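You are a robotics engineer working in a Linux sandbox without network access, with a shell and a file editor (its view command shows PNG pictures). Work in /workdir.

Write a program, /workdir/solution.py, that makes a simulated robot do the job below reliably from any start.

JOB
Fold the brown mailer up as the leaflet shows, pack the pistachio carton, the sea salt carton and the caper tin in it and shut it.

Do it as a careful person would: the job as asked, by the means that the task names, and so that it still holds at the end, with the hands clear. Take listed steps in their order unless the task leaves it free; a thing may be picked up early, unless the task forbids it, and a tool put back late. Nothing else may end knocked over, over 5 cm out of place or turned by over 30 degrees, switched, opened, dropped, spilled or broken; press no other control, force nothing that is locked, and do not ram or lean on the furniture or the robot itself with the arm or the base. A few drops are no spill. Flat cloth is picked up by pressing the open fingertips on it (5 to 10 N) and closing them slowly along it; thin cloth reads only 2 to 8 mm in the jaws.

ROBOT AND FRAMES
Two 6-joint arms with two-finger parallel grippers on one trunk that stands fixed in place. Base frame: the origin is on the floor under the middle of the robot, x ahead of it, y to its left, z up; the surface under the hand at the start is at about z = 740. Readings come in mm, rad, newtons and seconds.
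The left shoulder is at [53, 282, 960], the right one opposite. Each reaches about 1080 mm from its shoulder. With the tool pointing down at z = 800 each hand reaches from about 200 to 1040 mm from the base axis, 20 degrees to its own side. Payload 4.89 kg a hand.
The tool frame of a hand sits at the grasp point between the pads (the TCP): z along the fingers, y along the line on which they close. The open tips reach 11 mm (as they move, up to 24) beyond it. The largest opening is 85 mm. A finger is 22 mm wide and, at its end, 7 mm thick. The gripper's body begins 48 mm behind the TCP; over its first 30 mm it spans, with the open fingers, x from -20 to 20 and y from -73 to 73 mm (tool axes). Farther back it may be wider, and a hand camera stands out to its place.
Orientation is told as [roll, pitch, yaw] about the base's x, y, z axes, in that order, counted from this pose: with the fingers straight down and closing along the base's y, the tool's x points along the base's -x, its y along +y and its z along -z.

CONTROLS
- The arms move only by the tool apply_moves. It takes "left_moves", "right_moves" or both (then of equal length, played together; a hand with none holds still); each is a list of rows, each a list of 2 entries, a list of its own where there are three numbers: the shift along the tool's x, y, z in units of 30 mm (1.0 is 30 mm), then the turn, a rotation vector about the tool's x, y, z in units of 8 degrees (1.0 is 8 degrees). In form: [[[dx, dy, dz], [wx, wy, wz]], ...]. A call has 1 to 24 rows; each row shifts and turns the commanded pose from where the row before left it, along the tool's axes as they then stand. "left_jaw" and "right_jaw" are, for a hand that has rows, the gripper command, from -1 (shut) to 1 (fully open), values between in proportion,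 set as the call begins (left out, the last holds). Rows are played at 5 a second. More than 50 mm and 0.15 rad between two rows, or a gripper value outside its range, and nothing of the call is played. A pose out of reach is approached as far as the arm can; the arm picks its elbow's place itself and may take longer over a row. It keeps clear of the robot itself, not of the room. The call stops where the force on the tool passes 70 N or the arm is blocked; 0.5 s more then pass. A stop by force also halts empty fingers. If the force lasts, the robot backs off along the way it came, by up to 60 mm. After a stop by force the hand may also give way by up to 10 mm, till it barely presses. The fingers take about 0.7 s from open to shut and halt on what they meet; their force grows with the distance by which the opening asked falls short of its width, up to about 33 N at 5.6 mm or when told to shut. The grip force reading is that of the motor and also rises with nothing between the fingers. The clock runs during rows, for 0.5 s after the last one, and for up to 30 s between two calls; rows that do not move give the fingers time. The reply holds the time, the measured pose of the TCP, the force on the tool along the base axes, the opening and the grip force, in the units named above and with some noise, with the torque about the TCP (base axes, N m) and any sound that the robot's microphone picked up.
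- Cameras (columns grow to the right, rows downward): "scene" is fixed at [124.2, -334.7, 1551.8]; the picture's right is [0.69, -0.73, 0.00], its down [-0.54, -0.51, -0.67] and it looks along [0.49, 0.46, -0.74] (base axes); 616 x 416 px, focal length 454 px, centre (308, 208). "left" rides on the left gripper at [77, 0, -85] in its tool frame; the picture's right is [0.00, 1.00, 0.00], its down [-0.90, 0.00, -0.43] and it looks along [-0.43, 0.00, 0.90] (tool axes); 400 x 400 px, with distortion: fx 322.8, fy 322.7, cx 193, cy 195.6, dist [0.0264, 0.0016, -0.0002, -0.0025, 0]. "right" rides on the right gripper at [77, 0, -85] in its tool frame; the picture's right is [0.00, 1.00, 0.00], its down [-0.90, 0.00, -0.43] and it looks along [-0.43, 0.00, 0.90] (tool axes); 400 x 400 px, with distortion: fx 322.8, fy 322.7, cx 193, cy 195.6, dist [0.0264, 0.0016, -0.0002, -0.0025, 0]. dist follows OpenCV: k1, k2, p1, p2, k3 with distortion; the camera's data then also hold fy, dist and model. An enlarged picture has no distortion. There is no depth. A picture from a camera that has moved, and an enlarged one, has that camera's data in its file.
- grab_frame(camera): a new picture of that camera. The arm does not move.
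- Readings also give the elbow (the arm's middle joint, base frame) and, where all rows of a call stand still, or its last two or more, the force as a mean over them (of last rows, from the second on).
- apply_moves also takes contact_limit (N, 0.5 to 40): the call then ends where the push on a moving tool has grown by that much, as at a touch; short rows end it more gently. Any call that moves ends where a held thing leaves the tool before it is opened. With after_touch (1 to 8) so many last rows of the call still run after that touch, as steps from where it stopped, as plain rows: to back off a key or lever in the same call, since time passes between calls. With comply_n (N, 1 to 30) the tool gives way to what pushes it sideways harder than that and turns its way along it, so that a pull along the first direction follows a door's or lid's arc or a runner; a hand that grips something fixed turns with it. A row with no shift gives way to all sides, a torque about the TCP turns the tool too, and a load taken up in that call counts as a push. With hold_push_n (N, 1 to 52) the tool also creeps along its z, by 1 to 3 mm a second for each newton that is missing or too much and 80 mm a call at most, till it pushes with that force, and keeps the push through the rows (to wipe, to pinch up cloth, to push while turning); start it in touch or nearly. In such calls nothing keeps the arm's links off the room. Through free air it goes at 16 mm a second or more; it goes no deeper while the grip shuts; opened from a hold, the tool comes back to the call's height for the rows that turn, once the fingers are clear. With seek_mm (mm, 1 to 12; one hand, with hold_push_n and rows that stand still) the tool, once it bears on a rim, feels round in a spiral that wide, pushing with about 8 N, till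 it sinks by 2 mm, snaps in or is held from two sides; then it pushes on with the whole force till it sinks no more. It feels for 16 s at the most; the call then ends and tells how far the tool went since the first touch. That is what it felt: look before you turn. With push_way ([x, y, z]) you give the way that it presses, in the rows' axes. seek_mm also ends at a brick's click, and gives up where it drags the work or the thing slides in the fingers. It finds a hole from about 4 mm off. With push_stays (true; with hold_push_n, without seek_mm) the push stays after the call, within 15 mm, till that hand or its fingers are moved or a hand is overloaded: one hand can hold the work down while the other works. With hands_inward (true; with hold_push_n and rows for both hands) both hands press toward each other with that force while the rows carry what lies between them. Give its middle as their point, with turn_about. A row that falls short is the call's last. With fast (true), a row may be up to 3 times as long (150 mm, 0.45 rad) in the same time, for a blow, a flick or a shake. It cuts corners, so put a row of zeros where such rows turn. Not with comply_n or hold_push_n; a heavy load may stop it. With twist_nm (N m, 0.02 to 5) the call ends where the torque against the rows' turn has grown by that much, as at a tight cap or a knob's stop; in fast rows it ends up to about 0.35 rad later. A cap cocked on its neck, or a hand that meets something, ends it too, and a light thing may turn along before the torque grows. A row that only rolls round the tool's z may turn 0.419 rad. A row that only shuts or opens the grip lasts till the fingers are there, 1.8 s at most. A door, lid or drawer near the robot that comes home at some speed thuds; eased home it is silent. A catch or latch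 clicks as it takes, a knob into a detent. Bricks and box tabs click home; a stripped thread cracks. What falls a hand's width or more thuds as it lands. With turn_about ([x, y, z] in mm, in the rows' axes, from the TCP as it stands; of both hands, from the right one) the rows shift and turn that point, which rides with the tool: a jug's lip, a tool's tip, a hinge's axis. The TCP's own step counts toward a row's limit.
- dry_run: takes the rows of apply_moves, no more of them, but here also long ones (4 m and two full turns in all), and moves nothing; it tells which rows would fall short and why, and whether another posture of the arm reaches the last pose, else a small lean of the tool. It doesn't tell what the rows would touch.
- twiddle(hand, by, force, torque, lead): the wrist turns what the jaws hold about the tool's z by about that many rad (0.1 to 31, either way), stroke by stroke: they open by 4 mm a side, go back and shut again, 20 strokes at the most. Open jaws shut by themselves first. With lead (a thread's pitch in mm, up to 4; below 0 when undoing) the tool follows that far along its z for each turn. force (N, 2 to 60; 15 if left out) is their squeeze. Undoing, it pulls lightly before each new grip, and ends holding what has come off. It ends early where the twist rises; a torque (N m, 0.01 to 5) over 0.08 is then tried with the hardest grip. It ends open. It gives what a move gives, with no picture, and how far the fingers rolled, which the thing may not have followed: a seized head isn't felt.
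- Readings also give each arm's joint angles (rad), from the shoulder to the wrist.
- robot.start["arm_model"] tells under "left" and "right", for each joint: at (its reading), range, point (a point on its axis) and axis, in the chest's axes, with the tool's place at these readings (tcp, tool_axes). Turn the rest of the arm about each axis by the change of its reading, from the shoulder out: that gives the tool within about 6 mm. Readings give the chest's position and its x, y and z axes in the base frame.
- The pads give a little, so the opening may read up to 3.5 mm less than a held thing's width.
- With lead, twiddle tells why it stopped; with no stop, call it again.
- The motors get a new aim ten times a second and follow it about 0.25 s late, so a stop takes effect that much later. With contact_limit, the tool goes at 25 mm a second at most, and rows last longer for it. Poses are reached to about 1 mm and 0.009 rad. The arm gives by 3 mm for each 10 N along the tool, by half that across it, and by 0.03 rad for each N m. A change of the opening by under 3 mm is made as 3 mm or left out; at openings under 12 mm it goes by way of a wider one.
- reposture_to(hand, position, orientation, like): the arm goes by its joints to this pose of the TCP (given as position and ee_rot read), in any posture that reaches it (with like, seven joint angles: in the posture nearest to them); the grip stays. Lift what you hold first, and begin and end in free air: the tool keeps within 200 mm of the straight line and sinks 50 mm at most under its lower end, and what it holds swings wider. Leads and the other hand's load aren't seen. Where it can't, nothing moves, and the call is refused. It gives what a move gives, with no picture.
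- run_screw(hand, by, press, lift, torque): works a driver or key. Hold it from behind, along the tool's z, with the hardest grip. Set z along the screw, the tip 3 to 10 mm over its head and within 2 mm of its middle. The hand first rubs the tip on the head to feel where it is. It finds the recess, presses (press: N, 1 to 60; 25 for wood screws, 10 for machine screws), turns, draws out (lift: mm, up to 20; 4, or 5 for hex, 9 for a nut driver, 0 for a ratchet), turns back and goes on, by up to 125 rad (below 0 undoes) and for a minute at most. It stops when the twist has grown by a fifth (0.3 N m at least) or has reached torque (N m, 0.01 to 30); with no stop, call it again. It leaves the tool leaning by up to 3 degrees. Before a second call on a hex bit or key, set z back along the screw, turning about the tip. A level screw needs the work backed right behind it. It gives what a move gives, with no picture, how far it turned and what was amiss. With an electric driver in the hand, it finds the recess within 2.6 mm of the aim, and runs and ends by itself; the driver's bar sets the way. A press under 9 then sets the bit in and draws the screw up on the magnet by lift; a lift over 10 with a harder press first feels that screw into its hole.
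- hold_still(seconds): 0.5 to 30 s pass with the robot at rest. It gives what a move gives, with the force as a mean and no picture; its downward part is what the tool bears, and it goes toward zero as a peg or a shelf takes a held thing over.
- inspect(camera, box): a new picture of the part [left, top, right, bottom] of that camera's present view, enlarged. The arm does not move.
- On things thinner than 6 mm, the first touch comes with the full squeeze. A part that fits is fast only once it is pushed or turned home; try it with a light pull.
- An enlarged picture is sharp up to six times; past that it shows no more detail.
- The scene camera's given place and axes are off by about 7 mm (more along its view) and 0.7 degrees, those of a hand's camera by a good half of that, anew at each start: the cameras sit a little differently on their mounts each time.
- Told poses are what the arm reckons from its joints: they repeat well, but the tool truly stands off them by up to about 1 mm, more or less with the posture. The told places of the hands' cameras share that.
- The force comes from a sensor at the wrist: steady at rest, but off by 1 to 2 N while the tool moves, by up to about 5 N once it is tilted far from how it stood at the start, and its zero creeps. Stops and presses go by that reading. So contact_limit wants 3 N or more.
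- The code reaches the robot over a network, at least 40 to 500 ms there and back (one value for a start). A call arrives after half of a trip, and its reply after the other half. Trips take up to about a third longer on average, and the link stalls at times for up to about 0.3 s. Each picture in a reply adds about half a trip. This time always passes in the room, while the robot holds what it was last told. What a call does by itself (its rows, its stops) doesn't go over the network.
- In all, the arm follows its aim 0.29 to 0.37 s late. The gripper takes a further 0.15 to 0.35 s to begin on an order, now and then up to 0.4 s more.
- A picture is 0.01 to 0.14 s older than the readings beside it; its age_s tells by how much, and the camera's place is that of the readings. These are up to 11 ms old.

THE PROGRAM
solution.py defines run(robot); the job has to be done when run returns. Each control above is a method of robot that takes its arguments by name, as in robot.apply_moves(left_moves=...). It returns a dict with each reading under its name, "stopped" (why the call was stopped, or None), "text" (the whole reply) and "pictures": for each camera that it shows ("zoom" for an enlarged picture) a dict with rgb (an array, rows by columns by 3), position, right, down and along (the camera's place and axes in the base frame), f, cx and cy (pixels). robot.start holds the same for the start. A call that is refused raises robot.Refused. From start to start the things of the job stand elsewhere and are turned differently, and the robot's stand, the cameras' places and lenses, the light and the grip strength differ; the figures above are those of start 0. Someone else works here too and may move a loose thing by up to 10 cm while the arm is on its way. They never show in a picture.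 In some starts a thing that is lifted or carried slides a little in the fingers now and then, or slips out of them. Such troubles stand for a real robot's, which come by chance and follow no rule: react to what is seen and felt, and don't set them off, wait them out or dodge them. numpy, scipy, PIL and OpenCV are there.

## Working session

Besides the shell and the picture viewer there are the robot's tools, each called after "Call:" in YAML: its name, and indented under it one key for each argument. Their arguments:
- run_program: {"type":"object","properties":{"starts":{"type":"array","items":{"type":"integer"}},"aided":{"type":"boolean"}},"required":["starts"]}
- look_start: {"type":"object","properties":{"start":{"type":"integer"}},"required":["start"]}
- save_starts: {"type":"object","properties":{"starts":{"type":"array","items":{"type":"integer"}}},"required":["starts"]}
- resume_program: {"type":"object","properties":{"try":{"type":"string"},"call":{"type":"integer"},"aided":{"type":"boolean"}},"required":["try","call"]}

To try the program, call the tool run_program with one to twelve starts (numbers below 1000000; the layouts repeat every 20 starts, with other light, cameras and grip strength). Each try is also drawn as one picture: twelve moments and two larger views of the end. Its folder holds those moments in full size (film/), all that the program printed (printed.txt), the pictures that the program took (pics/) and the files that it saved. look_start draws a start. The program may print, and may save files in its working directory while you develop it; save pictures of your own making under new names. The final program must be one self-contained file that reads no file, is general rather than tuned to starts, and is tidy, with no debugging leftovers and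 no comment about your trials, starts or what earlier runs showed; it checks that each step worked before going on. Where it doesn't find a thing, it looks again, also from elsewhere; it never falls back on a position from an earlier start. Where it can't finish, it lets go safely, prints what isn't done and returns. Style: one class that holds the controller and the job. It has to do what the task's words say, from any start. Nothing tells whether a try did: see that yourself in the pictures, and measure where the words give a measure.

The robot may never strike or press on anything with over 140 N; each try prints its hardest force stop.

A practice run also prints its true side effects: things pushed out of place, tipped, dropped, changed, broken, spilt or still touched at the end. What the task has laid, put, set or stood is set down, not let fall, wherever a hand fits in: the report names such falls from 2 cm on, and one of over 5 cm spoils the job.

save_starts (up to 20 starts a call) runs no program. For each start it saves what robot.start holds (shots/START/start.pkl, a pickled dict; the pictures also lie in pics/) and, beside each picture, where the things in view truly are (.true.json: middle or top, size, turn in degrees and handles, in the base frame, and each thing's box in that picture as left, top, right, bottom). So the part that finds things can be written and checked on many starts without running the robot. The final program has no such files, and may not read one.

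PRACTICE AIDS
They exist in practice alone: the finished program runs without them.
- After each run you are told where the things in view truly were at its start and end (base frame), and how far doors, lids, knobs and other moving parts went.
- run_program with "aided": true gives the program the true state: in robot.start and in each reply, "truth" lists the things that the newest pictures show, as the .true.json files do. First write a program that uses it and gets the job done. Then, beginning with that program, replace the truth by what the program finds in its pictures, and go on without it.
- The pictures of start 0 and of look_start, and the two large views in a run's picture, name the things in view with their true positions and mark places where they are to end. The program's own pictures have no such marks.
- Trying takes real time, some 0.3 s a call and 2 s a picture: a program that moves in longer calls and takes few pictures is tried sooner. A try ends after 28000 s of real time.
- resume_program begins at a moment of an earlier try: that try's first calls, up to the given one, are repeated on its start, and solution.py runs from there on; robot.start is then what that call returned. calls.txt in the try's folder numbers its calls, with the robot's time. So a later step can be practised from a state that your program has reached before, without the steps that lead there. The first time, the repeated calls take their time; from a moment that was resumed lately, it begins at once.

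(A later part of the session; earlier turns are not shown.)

```bash
cd /workdir && cat dev/main.py
```

```text
"""Folds a flat mailer, packs three goods into it and shuts it.

Lengths are in mm and angles in degrees. The mailer's frame lies on the table under the middle of its
floor: X runs to the right along the front wall, Y toward the lid, Z up.
"""
import cv2
import numpy as np
from scipy.spatial.transform import Rotation

HANDS = ("left", "right")
SIDE = {"left": -1, "right": 1}
OTHER = {"left": "right", "right": "left"}
TABLE = 740.0
CARD = 2.6


def sin(angle):
    return np.sin(np.radians(angle))


def cos(angle):
    return np.cos(np.radians(angle))


def shift(x=0.0, y=0.0, z=0.0):
    pose = np.eye(4)
    pose[:3, 3] = x, y, z
    return pose


def turn(x=0.0, y=0.0, z=0.0):
    pose = np.eye(4)
    pose[:3, :3] = cv2.Rodrigues(np.radians([x, y, z]).astype(float))[0]
    return pose


def step_between(a, b):
    """Shift and rotation vector that lead from pose a to pose b, in a's axes."""
    d = np.linalg.solve(a, b)
    return d[:3, 3], Rotation.from_matrix(d[:3, :3]).as_rotvec(degrees=True)


def carry(pose, points):
    return np.asarray(points, float) @ pose[:3, :3].T + pose[:3, 3]


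def heading(pose):
    return np.degrees(np.arctan2(pose[1, 0], pose[0, 0]))


def wrap(angle, period=360):
    return (angle + period / 2) % period - period / 2


class Setback(Exception):
    """A step did not go as planned."""


class MailerPacker:
    def __init__(self, robot):
        self.robot = robot
        self.state = robot.start
        self.aim = {hand: self.measured(hand) for hand in HANDS}
        self.gap = {hand: 85.0 for hand in HANDS}
        self.frame = None

    # ---------------------------------------------------------------- moving

    def measured(self, hand):
        pose = shift(*self.state[hand + "_position"])
        pose[:3, :3] = Rotation.from_euler("xyz", self.state[hand + "_ee_rot"]).as_matrix()
        return pose @ turn(y=180)

    def force(self, hand):
        """Force on the tool in the mailer's axes."""
        return np.array(self.state[hand + "_wrist_force"]) @ self.frame[:3, :3]

    @staticmethod
    def tip_reach(gap):
        """How far the fingertips stand out beyond the TCP."""
        return np.sqrt(57.15 ** 2 - (gap / 2 - 5.5) ** 2) - 32.9

    def pose(self, point, lean=(0, 0), spin=0, gap=0, yaw=0, at=(0, 0, 0), frame=None):
        """Tool pose that puts the middle of the fingertips (or the spot `at` from there) on `point`.

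        The upright gripper closes along X with its camera toward -Y. It is spun about its own axis, then
        its top is leant toward `lean`, then it is yawed about the vertical.
        """
        frame = self.frame if frame is None else frame
        return (frame @ shift(*point) @ turn(z=yaw) @ turn(-lean[1], lean[0]) @ shift(*-np.array(at, float))
                @ shift(z=self.tip_reach(gap)) @ turn(z=spin + 90) @ turn(y=180))

    def touch(self, point, normal, lean=(0, 0), spin=0, frame=None):
        """Tool pose in which the shut fingertips bear on a face at `point`."""
        normal = np.array(normal, float)
        local = normal @ (turn(-lean[1], lean[0]) @ turn(z=spin))[:3, :3]
        across, along = abs(local[0]), abs(local[1])
        clear = max(6 * across + 11 * along, 12.5 * across + 8 * along - 9 * local[2])
        return self.pose(point + clear * normal, lean, spin, frame=frame)

    def move(self, paths, gaps=None, speed=40, swing=7.5, pause=0):
        """Leads the hands through their poses in step; a hand without any keeps its place and its push."""
        gaps = gaps or {}
        paths = {hand: np.reshape(paths.get(hand, self.aim[hand]), (-1, 4, 4)) for hand in HANDS}
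        rows, last = [], dict(self.aim)
        for i in range(max(map(len, paths.values()))):
            goal = {hand: path[min(i, len(path) - 1)] for hand, path in paths.items()}
            steps = {hand: step_between(last[hand], goal[hand]) for hand in HANDS}
            count = int(max(max(np.linalg.norm(d) / speed, np.linalg.norm(w) / swing)
                            for d, w in steps.values())) + 1
            for share in np.arange(1, count + 1) / count:
                rows.append({hand: last[hand] @ shift(*d * share) @ turn(*w * share)
                             for hand, (d, w) in steps.items()})
            last = goal
        rows += [last] * pause
        self.gap.update(gaps)
        jaws = {hand + "_jaw": gap / 42.5 - 1 for hand, gap in gaps.items()}
        while rows:
            rows = rows[self.play(rows[:24], jaws):]
            jaws = jaws if self.state["stopped"] else {}

    def play(self, rows, jaws):
        """Plays rows of poses and tells how many of them are done with."""
        moves = {}
        for hand in HANDS:
            poses = [self.aim[hand]] + [row[hand] for row in rows]
            steps = map(step_between, poses, poses[1:])
            moves[hand + "_moves"] = [[(d / 30).tolist(), (w / 8).tolist()] for d, w in steps]
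        self.state = self.robot.apply_moves(**moves, **jaws)
        why = self.state["stopped"] or ("out of reach" if "out of reach" in self.state["text"] else None)
        if why is None:
            self.aim = dict(rows[-1])
            return len(rows)
        self.aim = {hand: self.measured(hand) for hand in HANDS}
        if "left the tool" not in why:
            raise Setback(why)
        done = int(why.split("row")[1].split()[0]) if "row" in why else len(rows)
        self.move(rows[done - 1])
        return done

    def wait(self, seconds):
        self.state = self.robot.hold_still(seconds=seconds)

    def raised(self, hand, height):
        pose = self.aim[hand].copy()
        pose[2, 3] = max(pose[2, 3], TABLE + height)
        return pose

    def travel(self, goals, gaps=None, height=125):
        """Goes up to `height`, across, and down to the goals."""
        paths = {}
        for hand, goal in goals.items():
            over = shift(z=max(0, TABLE + height - goal[2, 3])) @ goal
            paths[hand] = [self.raised(hand, height), over, goal]
        self.move(paths, gaps)

    def pin(self, hand, newtons):
        """Presses the card down with fingers that hover 4 mm over it."""
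        self.move({hand: shift(z=-4 - 0.4 * newtons) @ self.aim[hand]}, speed=5)

    def hover(self, x, y, lean=(0, 0), spin=0):
        return self.touch((x, y, CARD + 4), (0, 0, 1), lean, spin)

    # ---------------------------------------------------------------- folding

    def slide(self, frames, notches):
        """Leads the flat blank through `frames` between two fingers that stand in opposite notches."""
        spin = -90 * round((heading(frames[len(frames) // 2]) + 90) / 90)
        half = np.array((7, 11) if spin % 180 == 0 else (11, 7))

        def poses(frame, z, slack):
            return {hand: self.pose((*(corner + (half + slack) * out), z), spin=spin, frame=frame)
                    for hand, (corner, out) in notches.items()}

        self.travel(poses(self.frame, 8, 6), dict.fromkeys(HANDS, 0), height=70)
        self.move(poses(self.frame, -2.5, 6), speed=5)
        way = [poses(frame, -2.5, 2.5) for frame in [self.frame] + frames]
        self.move({hand: [row[hand] for row in way] for hand in HANDS}, speed=25)
        self.frame = frames[-1]
        way = [poses(self.frame, 0, 8), poses(self.frame, 30, 8)]
        self.move({hand: [row[hand] for row in way] for hand in HANDS})

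    def pry(self, hand, frame, hinge, length, gap, spin, push, lean=38):
        """Gets both fingers under the flap that lies toward -Y of `frame`; returns the flap's angle.

        One finger lifts the edge by friction, and the other, still on the table, takes it over.
        """
        half, edge = gap / 2 + 3, -hinge - length

        def finger(which, y, z, roll, yaw):
            return self.pose((which * half, y, z), (roll, 0), spin, gap, yaw, (which * half, 11, 0), frame)

        def under(angle, depth, tilt, roll, yaw, more):
            point = (-half, -hinge - length * cos(angle) + more, length * sin(angle))
            return self.pose(point, (roll, -tilt), spin, gap, yaw, (-half, 11, depth), frame)

        lift = 10
        roll, start = -np.degrees((lift - 1) / (2 * half)), np.degrees(lift / length)
        inset = edge + push + length * (1 - cos(start))
        self.move({hand: [finger(1, edge - 7, 3, 1.5, 4), finger(1, edge - 7, -1.5, 1.5, 4),
                          finger(1, edge + push, -1.2, 1.5, 4)]}, speed=4, pause=1)
        self.note("pushed")
        self.move({hand: [finger(1, inset, lift, roll, 4), finger(1, inset, lift, roll, 0),
                          finger(-1, inset, 1, roll, -4)]}, speed=3, swing=2)
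        self.note("swapped")
        rise = np.degrees(np.arcsin(np.array([14, 23, 32]) / length))
        self.move({hand: [under(rise[0], 9, 12, roll * 0.6, -4, push), under(rise[1], 10, 28, 0, -3, push * 0.7),
                          under(rise[2], 15, lean, 0, 0, 0)]}, speed=6, swing=4)
        return rise[2]

    def pry_start(self, frame, reach, gap, spin):
        return self.pose((0, -reach - 20, 8), (0, 0), spin, gap, frame=frame)

    def wall_push(self, frame, hinge, angle, radius, lean, gap, spin):
        """Pose in which both fingertips bear on the outside of a wall that opens toward -Y of `frame`."""
        point = (0, -hinge - radius * cos(angle) - CARD / 2 * sin(angle),
                 radius * sin(angle) + CARD / 2 * (1 - cos(angle)))
        return self.pose(point, (0, -lean), spin, gap, at=(0, 11, 0), frame=frame)

    def fold_back_wall(self):
        frame = self.frame @ turn(z=180)
        self.travel({"left": self.pry_start(frame, 318.5, 85, 180), "right": self.hover(160, 0, (36, 0))},
                    {"left": 85, "right": 0})
        self.pin("right", 35)
        self.pry("left", frame, 64, 254.5, 85, 180, 2.0, 35)
        self.note("pried")
        way = [self.pose((0, -64 - 254 * cos(a), 254 * sin(a)), (0, -35), 180, 85, at=(0, 11, 18), frame=frame)
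               for a in range(10, 56, 3)]
        way += [self.wall_push(frame, 64, a, 232, np.interp(a, (70, 100), (35, 55)), 85, 180) for a in range(60, 105, 4)]
        self.move({"left": way})
        self.note("up")
        self.move({"left": [self.wall_push(frame, 64, 95, r, 55, 85, 180) for r in (232, 53)]}, speed=20)
        self.note("slid down")
        self.overfold("left", frame, 180, 100, (55, 18))
        self.move({"left": [self.wall_push(frame, 64, 70, 80, 55, 85, 180),
                            self.wall_push(frame, 64, 74, 290, 35, 85, 180)]})

    def overfold(self, hand, frame, spin, start, leans):
        """Presses a wall far over and holds it there, so that it springs back to upright."""
        def push(angle):
            radius, lean = np.interp(angle, (130, 155), (53, 51)), np.interp(angle, (95, 150), leans)
            return self.wall_push(frame, 64, angle, radius, lean, 85, spin)

        self.move({hand: [push(a) for a in np.r_[start:141:10, 146, 151, 155]]})
        self.note("over")
        self.wait(25)
        self.note("held")
        self.move({hand: [push(a) for a in range(145, 64, -10)]})

    def fold_front_wall(self):
        frame = self.frame
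        self.travel({"right": self.pry_start(frame, 132.3, 85, 0), "left": self.hover(20, 35, (0, 25))},
                    {"right": 85, "left": 0})
        self.pin("left", 45)
        self.pry("right", frame, 64, 68.3, 85, 0, 4.0)
        self.note("pried")
        self.overfold("right", frame, 0, 40, (38, 25))

    def relocate(self, goal):
        """Takes the mailer by its front wall and slides it to `goal`."""
        def grip(frame, z):
            return self.pose((35, -64, z), spin=90, frame=frame)
        self.travel({"right": grip(self.frame, 90)}, {"right": 45})
        self.move({"right": grip(self.frame, 38)})
        self.move({}, {"right": 0}, pause=2)
        d, w = step_between(self.frame, goal)
        self.move({"right": [grip(self.frame @ shift(*d * s) @ turn(*w * s), 38) for s in np.linspace(0, 1, 10)[1:]]})
        self.frame = goal
        self.move({}, {"right": 45}, pause=2)
        self.move({"right": grip(goal, 100)})

    def fold_ear(self, hand, end):
        """Sweeps an ear in; `end` is -1 at the front wall and 1 at the back wall."""
        side = SIDE[hand]

        def push(angle):
            z = np.interp(angle, (10, 80, 160), (13, 20, 15))
            wall = 64 + z * cos(88)
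            point = np.array([side * (99.9 + 47 * cos(angle)), end * (wall - 47 * sin(angle)), z])
            normal = np.array([side * sin(angle), end * cos(angle), 0])
            marks = (0, 45, 90, 160)
            outward, behind = ((48, 46, 35, 15), (8, -3, -15, -22)) if end > 0 else ((20, 28, 36, 16), (15, 9, 2, -12))
            lean = (side * np.interp(angle, marks, outward), end * np.interp(angle, marks, behind))
            return self.touch(point + normal * CARD / 2, normal, lean)

        beside = [self.pose((side * 190, end * y, 35), (side * (46 if end > 0 else 20), 0)) for y in (30, 120)]
        self.move({hand: beside + [push(a) for a in range(-45, 166, 15)]})
        self.note("ear over")
        self.move({hand: [push(a) for a in range(150, 59, -15)] + [self.pose((side * 170, 0, 60), (side * 35, 0))]})

    def fold_ears(self, hand):
        side, other = SIDE[hand], OTHER[hand]
        self.travel({other: self.pose((-side * 195, 0, CARD + 4), spin=-side * 90, gap=85),
                     hand: self.pose((side * 220, -20, 110), (side * 35, 0))}, {other: 85, hand: 0})
        self.pin(other, 40)
        for end in (1, -1):
            self.fold_ear(hand, end)

    def hold_floor(self, hand):
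        return self.hover(SIDE[hand] * 12, -4, (SIDE[hand] * 33, 0), SIDE[hand] * 90)

    def raise_side(self, hand):
        side, other = SIDE[hand], OTHER[hand]
        frame = self.frame @ turn(z=side * 90)
        self.travel({hand: self.pry_start(frame, 248, 62, 0), other: self.hold_floor(other)}, {hand: 62, other: 0})
        self.pin(other, 40)
        self.pry(hand, frame, 103.3, 144.7, 62, 0, 2.5)
        self.note("pried")
        way = [self.pose((0, -103.3 - 144.7 * cos(a), 144.7 * sin(a)), (0, -38), 0, 62, at=(0, 11, 20), frame=frame)
               for a in range(20, 51, 6)]
        angles = np.arange(56, 93, 6)
        radii = np.interp(angles, (56, 86), (120, 58))
        way += [self.wall_push(frame, 103.3, a, r, 38, 62, 0) for a, r in zip(angles, radii)]
        self.move({hand: way})
        self.note("up")
        self.move({hand: way[:-9:-1] + [self.pose((0, -260, 60), (0, -38), 0, 62, frame=frame)]})

    def roll_side(self, hand):
        """One finger rolls the inner wall over the ears while the other backs the outer wall."""
        side = SIDE[hand]

        def finger(which, x, z, lean, gap):
            return self.pose((side * x, 0, z), (side * lean, 0), gap=gap, at=(side * which * gap / 2, 0, 0))

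        gap = 50
        self.move({hand: finger(-1, 250, 65, 50, gap)}, {hand: gap})
        way = [finger(-1, 103.3 + 120 * cos(a) + 5 * sin(a), 120 * sin(a), 50, gap) for a in range(36, 91, 9)]
        self.move({hand: way})
        self.note("up")
        for x, z, lean in ((122, 82, 50), (107, 76, 50), (106, 70, 35), (106, 62, 15), (106, 50, 3), (106, 30, 0)):
            self.move({hand: finger(1, x, z, lean, gap)}, speed=10)
            self.note("roll")
        for gap, z in ((34, 26), (22, 22), (12, 20)):
            self.move({hand: finger(1, 104.6, z, 0, gap)}, {hand: gap}, pause=1)
            self.note("close")
        self.move({hand: finger(1, 104.6, 20, 0, 9)}, {hand: 0}, pause=3)
        self.note("shut")
        self.move({}, {hand: 30}, pause=2)
        self.move({hand: self.pose((side * 99, -5, 90), gap=30)})
        self.move({hand: self.pose((side * 99, -5, 84))}, {hand: 0}, pause=2)
        self.move({hand: self.pose((side * 99, -5, 62))}, speed=3, pause=2)
        self.note("pressed")
        self.move({hand: self.raised(hand, 125)})

    def pack(self, place, size, across, spot, lean):
        """Carries a good that lies at `place` into the mailer; the jaws close along its x, over `across`."""
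        def grip(frame, z, gap):
            return self.pose((0, 0, z + 11 * sin(lean)), (0, -lean), gap=gap, frame=frame)

        wide = min(across + 24, 85)
        self.travel({"right": grip(place, 45, across)}, {"right": wide})
        self.move({"right": grip(place, 3.5, across)}, speed=15)
        self.move({}, {"right": across - 4}, pause=3)
        self.note("gripped")
        goal = self.frame @ shift(*spot, CARD)
        self.move({"right": grip(place, 30, across)}, speed=15)
        self.travel({"right": grip(goal @ shift(230, -60), 100, across)})
        self.move({"right": [grip(goal @ shift(0, -40), 100, across), grip(goal, 85, across), grip(goal, 15, across)]},
                  speed=25)
        self.move({"right": grip(goal, 3, across)}, speed=5)
        self.move({}, {"right": across + 6}, pause=2)
        self.note("set")
        self.move({"right": grip(goal, 45, across)}, speed=15)

    def brace(self):
        """Sets the open left fingers against the left wall."""
        way = [self.pose((x, 0, z), (-50, 0), -90, 85, at=(11, 0, 0)) for x, z in ((-200, 100), (-125, 58), (-107, 58))]
        self.travel({"left": way[0]}, {"left": 85})
        self.move({"left": way[1:]}, speed=12)

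    def shove(self):
        self.move({"right": self.pose((12, 0, 40), (0, -8))}, {"right": 0}, pause=2)
        self.move({"right": [self.pose((x, 2, z), (0, -8)) for x, z in ((20, 12), (-27, 12), (-10, 12), (-10, 60))]},
                  speed=12)

    def hold_front(self, hand):
        def grip(z):
            return self.pose((SIDE[hand] * 0.36 * (z - 45), -65.5, z), (SIDE[hand] * 20, 0), SIDE[hand] * 90)
        self.travel({hand: grip(95)}, {hand: 36})
        self.move({hand: grip(45)}, speed=20)
        self.move({}, {hand: 0}, pause=2)

    def let_go(self, hand):
        self.move({}, {hand: 36}, pause=2)
        self.move({hand: self.aim[hand] @ shift(z=-55)})

    def fold_wing(self, hand):
        """Sweeps a wing in with one finger, then squeezes it against the lid with both."""
        side = SIDE[hand]

        def push(angle, gap, radius=45):
            point = (side * (91.8 + radius * cos(angle) + 9 * sin(angle)),
                     68 - radius * sin(angle) + gap / 2 + np.interp(angle, (0, 135), (10, -2)), 120)
            return self.pose(point, (side * 50, 0), side * 90, gap)

        self.move({hand: [push(30, 0, 120), push(-10, 0, 100), push(-25, 0)]}, {hand: 0})
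        self.move({hand: [push(a, 0) for a in range(-15, 61, 15)]}, speed=8)
        self.move({hand: push(40, 0)})
        self.move({hand: push(30, 64)}, {hand: 64}, speed=10)
        self.move({hand: [push(a, 64) for a in range(45, 136, 15)]}, speed=8)
        self.note("swept")
        self.move({}, {hand: 12}, pause=5)
        self.note("squeezed")
        self.move({}, {hand: 64}, pause=2)
        self.move({hand: [push(a, 64) for a in (120, 100, 80, 60)] + [push(40, 64, 110)]}, speed=15)

    @staticmethod
    def lid(angle):
        """Frame on the lid's hinge, with z along the lid and y toward its outside."""
        return shift(0, 66.4, 69.3) @ turn(x=angle)

    def tuck(self, angle, fold):
        return self.lid(angle) @ shift(z=124.5) @ turn(x=fold)

    def back_up(self):
        """Sets the left fingers behind the back wall."""
        way = [self.touch(point, (0, 1, 0), (-55, 14)) for point in ((-220, 95, 110), (-25, 95, 45), (-25, 68, 45))]
        self.move({"left": way[:2]}, {"left": 0})
        self.move({"left": way[2]}, speed=8)

    def fold_tuck(self):
        def grip(fold, out=0):
            frame = self.frame @ self.tuck(-2, fold)
            return self.pose((-25, 0, 38), (25, 0), 90, frame=frame) @ shift(z=-out)

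        self.move({"right": [self.pose((20, -75, 290), (25, 0), 90), grip(0, 70), grip(0)]}, {"right": 60})
        self.move({}, {"right": 0}, pause=3)
        self.note("pinched")
        self.move({"right": [grip(a) for a in range(0, 81, 5)]})
        self.note("rolled")
        self.move({"right": [grip(a) for a in range(75, 34, -5)]})
        self.move({}, {"right": 62}, pause=2)
        self.move({"right": grip(35, 60)})

    def shut(self):
        def straddle(angle, fold, radius, lean):
            point = carry(self.tuck(angle, fold), (-25, CARD / 2, radius))
            corner = np.interp(angle + fold - lean, (70, 110), (7, 0))
            return self.pose(point, (12, -lean), 90, 62, at=(11, -31 - corner, 0))

        self.move({"right": straddle(-2, 15, 75, 0)}, {"right": 62})
        marks = [(0, 25, 50, 0), (4, 55, 50, 0), (9, 85, 50, 0), (30, 102, 50, 0), (45, 110, 48, 5), (58, 112, 42, 11),
                 (69, 108, 32, 7)]
        for a, b in zip(marks, marks[1:]):
            self.move({"right": [straddle(*m) for m in np.linspace(a, b, 5)]}, speed=6)
            self.note(f"close {b}")

        for y, z, lean in ((-56, 78, 2), (-60, 78, -5), (-61, 77, -8), (-61, 76, -10), (-61, 75, -13)):
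            self.move({"right": self.pose((-25, y, z), (12, -lean), 90, 62, at=(11, -31, 0))}, speed=3, swing=1.5, pause=1)
            self.note("down")
        self.move({"right": self.raised("right", 200), "left": self.pose((-200, 110, 150), (-55, 14))}, speed=15)
        self.note("off")

    def note(self, tag):
        pass
```

```bash
cd /workdir && for f in dev/job.py dev/j3.py dev/j4.py dev/j5.py dev/aid.py dev/mk.py dev/out.sh dev/lj.py dev/loc.py; do echo "=== $f"; cat $f; done
```

```text
=== dev/job.py
def job(p):
    p.locate()
    d,w=step_between(p.frame,shift(440,320,740)@turn(z=-35)); p.slide([p.frame@shift(*d*u)@turn(*w*u) for u in np.linspace(0,1,15)[1:]],{'left':((-87.7,252),(-1,1)),'right':((160.7,-65.5),(1,-1))}); p.note('slid'); p.locate()
    p.fold_front_wall(); p.note('front'); p.locate()
    p.fold_back_wall(); p.note('back'); p.locate()
    p.move({'left':[p.pose((-100,250,280),gap=85),p.pose((560,620,1000),frame=np.eye(4),spin=-90)]})
    p.relocate(shift(560,320,740)@turn(z=-95)); p.note('moved'); p.locate()
    for h in('right','left'): p.fold_ears(h); p.note('ears'); p.locate()
    p.raise_side('left'); p.note('raised'); p.locate(); p.roll_side('left'); p.note('rolled'); p.snap()
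=== dev/j3.py
def job(p):
    p.locate(); p.raise_side('right'); p.note('raised'); p.locate(); p.roll_side('right'); p.note('rolled'); p.locate()
    p.travel({'left':p.pose((-300,0,200),spin=-90)})
    p.relocate(shift(520,200,740)@turn(z=-90)); p.locate()
    p.brace()
    for n,size,across,turned,spot,lean in(('pistachio carton',22,50,90,(-27,4),8),('sea salt carton',20,75,0,(21,31),17),('caper tin',20,52,None,(21,-22),5)):
        x,y,yaw=p.good(n); yaw=-90 if turned is None else wrap(yaw+turned+90,180)-90
        p.pack(shift(x,y,748)@turn(z=yaw),size,across,spot,lean)
        if size==22: p.shove()
        p.note('packed'); p.locate(); print(carry(np.linalg.inv(p.frame),(*p.good(n)[:2],740))[:2],p.good(n)[2])
=== dev/j4.py
def job(p):
    p.locate(); p.travel({'right':p.pose((250,-40,150),(45,0),90)})
    p.hold_front('left'); p.note('held'); p.fold_wing('right'); p.note('wing')
    p.let_go('left'); p.move({'left':p.pose((-220,-20,140),(-50,0),-90)}); p.locate()
    p.move({'right':p.pose((160,-70,120),(30,0),90)}); p.hold_front('right'); p.fold_wing('left'); p.note('wing'); p.let_go('right'); p.note('open'); p.locate()
=== dev/j5.py
def job(p):
    p.locate(); p.back_up(); p.fold_tuck(); p.note('tuck'); p.locate(); p.shut(); p.snap(); p.wait(10); p.note('end')
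=== dev/aid.py

import pickle; KEPT={}; RESUME=None
np.set_printoptions(precision=1,suppress=True,linewidth=200)
PIV={'back wall':(0,64),'front wall':(0,-64),'left outer wall':(-103.3,0),'right outer wall':(103.3,0)}
FLAT={'back wall':(0,98),'lid':(0,194.5),'front wall':(0,-98),'tuck flap':(0,287.3)}; ROOT={'lid':'back wall','tuck flap':'back wall'}
for sn,sg in(('left',-1),('right',1)):
    for n,(x,y,r) in {'back ear':(128.7,96.8,'back wall'),'front ear':(128.7,-96.8,'front wall'),'outer wall':(137.4,0,0),'wall top':(174.8,0,0),'inner wall':(211.6,0,0),'lid wing':(117.3,195.3,'back wall')}.items():
        FLAT[sn+' '+n]=(sg*x,y); ROOT[sn+' '+n]=r or sn+' outer wall'
class Spy:
    def __init__(s,r): s.r=r; s.start=r.start; s.Refused=r.Refused; s.n=0; s.cur={}; s.all={}; s.upd(r.start)
    def upd(s,r):
        if r.get('truth'): s.cur={t['name'].replace('brown mailer','').strip():t for t in r['truth']}
        s.all.update(s.cur)
        for ln in r['text'].split('\n'):
            if any(k in ln for k in('reach','sound','heard','stopped','click')): print('  !!',s.n,ln[:170])
        return r
    def __getattr__(s,n):
        def f(**k): s.n+=1; return s.upd(getattr(s.r,n)(**k))
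        return f
    def frame(s):
        c=s.cur; A=[0j]; B=[complex(*c['']['centre'][:2])]
        for n,p in PIV.items():
            if n in c: A.append(complex(*p)); B.append(complex(*c[n]['pivot'][:2]))
        for n,p in FLAT.items():
            r=ROOT.get(n,n)
            if n in c and r in c and abs(c[r]['now'])<2 and abs(c[n]['now'])<2: A.append(complex(*p)); B.append(complex(*c[n]['centre'][:2]))
        A=np.array(A);B=np.array(B); a=np.angle(np.sum((B-B.mean())*np.conj(A-A.mean()))); o=B.mean()-A.mean()*np.exp(1j*a)
        return shift(o.real,o.imag,740)@turn(z=np.degrees(a))
class Noted(MailerPacker):
    old={}; oldm=None
    def note(s,tag):
        c=s.robot.cur; ab=lambda n:''.join(w[0] for w in n.split()) if n!='lid' else n; o=''
        if '' in c:
            m=(*c['']['centre'],c['']['yaw'],c['']['tilt'])
            if m!=s.oldm: o+=' M='+','.join(f'{v:.0f}' for v in m); s.oldm=m
        for n,t in sorted(c.items()):
            if 'now' in t and abs(t['now']-s.old.get(n,0))>1: o+=f" {ab(n)}={t['now']:.0f}"; s.old[n]=t['now']
        F=[','.join(f'{v:.0f}' for v in s.force(h)) for h in HANDS] if s.frame is not None else ''
        KEPT[s.robot.n]=pickle.dumps({k:v for k,v in s.__dict__.items() if k not in('robot','state','sc')}); pickle.dump(KEPT,open('kept.pkl','wb'))
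        print(f"#{s.robot.n} t={s.state['time_s']:.0f} {tag}{o} F",*F)
    def snap(s,z=50,r=130):
        c=s.robot.start['pictures'].get('scene') or s.scene()
        P=carry(s.frame,(0,0,z))-c['position']; d=P@c['along']; u=c['cx']+c['f']*(P@c['right'])/d; v=c['cy']+c['f']*(P@c['down'])/d; k=c['f']*r*1.6/d
        s.robot.inspect(camera='scene',box=[int(max(0,u-k)),int(max(0,v-k*.75)),int(min(616,u+k)),int(min(416,v+k*.75))])
    def scene(s):
        if not hasattr(s,'sc'): s.sc=s.robot.grab_frame(camera='scene')['pictures']['scene']
        return s.sc
class Aided(Noted):
    def good(s,n): t=s.robot.all[n]; return (*t["centre"][:2],t["yaw"])
    def locate(s): s.frame=s.robot.frame(); s.angles={n:t['now'] for n,t in s.robot.cur.items() if 'now' in t}
def run(robot):
    p=Aided(Spy(robot))
    if RESUME: p.robot.n=RESUME[0]; p.__dict__.update(pickle.loads(RESUME[1]))
    try: job(p)
    except Exception:
        import traceback; print(traceback.format_exc()[-900:])
    print(' '*3000)
=== dev/mk.py
"""python3 dev/mk.py JOB [RUN CALL]: builds solution.py (aided harness), with the state of a noted call for resume_program"""
import sys,pickle,glob
s=''.join(open(f'/workdir/dev/{n}.py').read() for n in('main','aid',sys.argv[1]))
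if len(sys.argv)>2:
    K=pickle.load(open(glob.glob(f'/workdir/runs/{sys.argv[2]}*/kept.pkl')[0],'rb')); n=int(sys.argv[3]); s+=f'\nRESUME=({n},{K[n]!r})\n'
open('/workdir/solution.py','w').write(s)
=== dev/out.sh
cd /workdir; R=$(ls -d runs/* | tail -1); date +%T; grep -v '^ *$' $R/printed.txt | grep -v -E '^(left_|right_|chest)'; python3 dev/mont.py tmp/a.png ${1:-3} ${2:-520} $(ls $R/pics/*.png | grep -v /000_ | grep -E "${3:-.}")
=== dev/lj.py
"""python3 dev/lj.py JOB [FROM] [film n] [view]"""
import sys; sys.path.insert(0,'/workdir/dev')
from loc import *
A=sys.argv[1:]+[None]*4
exec(open(f'/workdir/dev/{A[0]}.py').read())
r,p=make(A[1],mp=(512,212,-92.5),leaf=(837,299,-77) if A[1] else (940,290,-90),board=(577,-252,31))
if A[2]: r.filming=int(A[2])
if A[3]: r.view=eval(A[3])
try: job(p); p.keep(A[0])
finally: r.write()
=== dev/loc.py
import sys,os,pickle,numpy as np
sys.path.insert(0,'/workdir/dev'); np.set_printoptions(precision=1,suppress=True,linewidth=200)
from sim import *
import main; from main import *
class L(MailerPacker):
    def locate(s):
        M,a,g=s.robot.truth(); s.frame=shift(M[0,3],M[1,3],740)@turn(z=heading(M)); s.angles=a; s.goods=g
    def note(s,t): s.robot.report(t)
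    def keep(s,n): pickle.dump((s.robot.save(),s.aim,s.gap),open(f'/workdir/tmp/{n}.pkl','wb'))
def make(n=None,**k):
    r=Sim(**k); p=L(r)
    if n: b,p.aim,p.gap=pickle.load(open(f'/workdir/tmp/{n}.pkl','rb')); r.load(b); p.state=r.start; r.near={}; r.touch={}
    p.locate(); return r,p
L.good=lambda s,n:(*s.robot.truth()[2][n][:2,3],heading(s.robot.truth()[2][n]))
L.snap=lambda *a,**k:0
```

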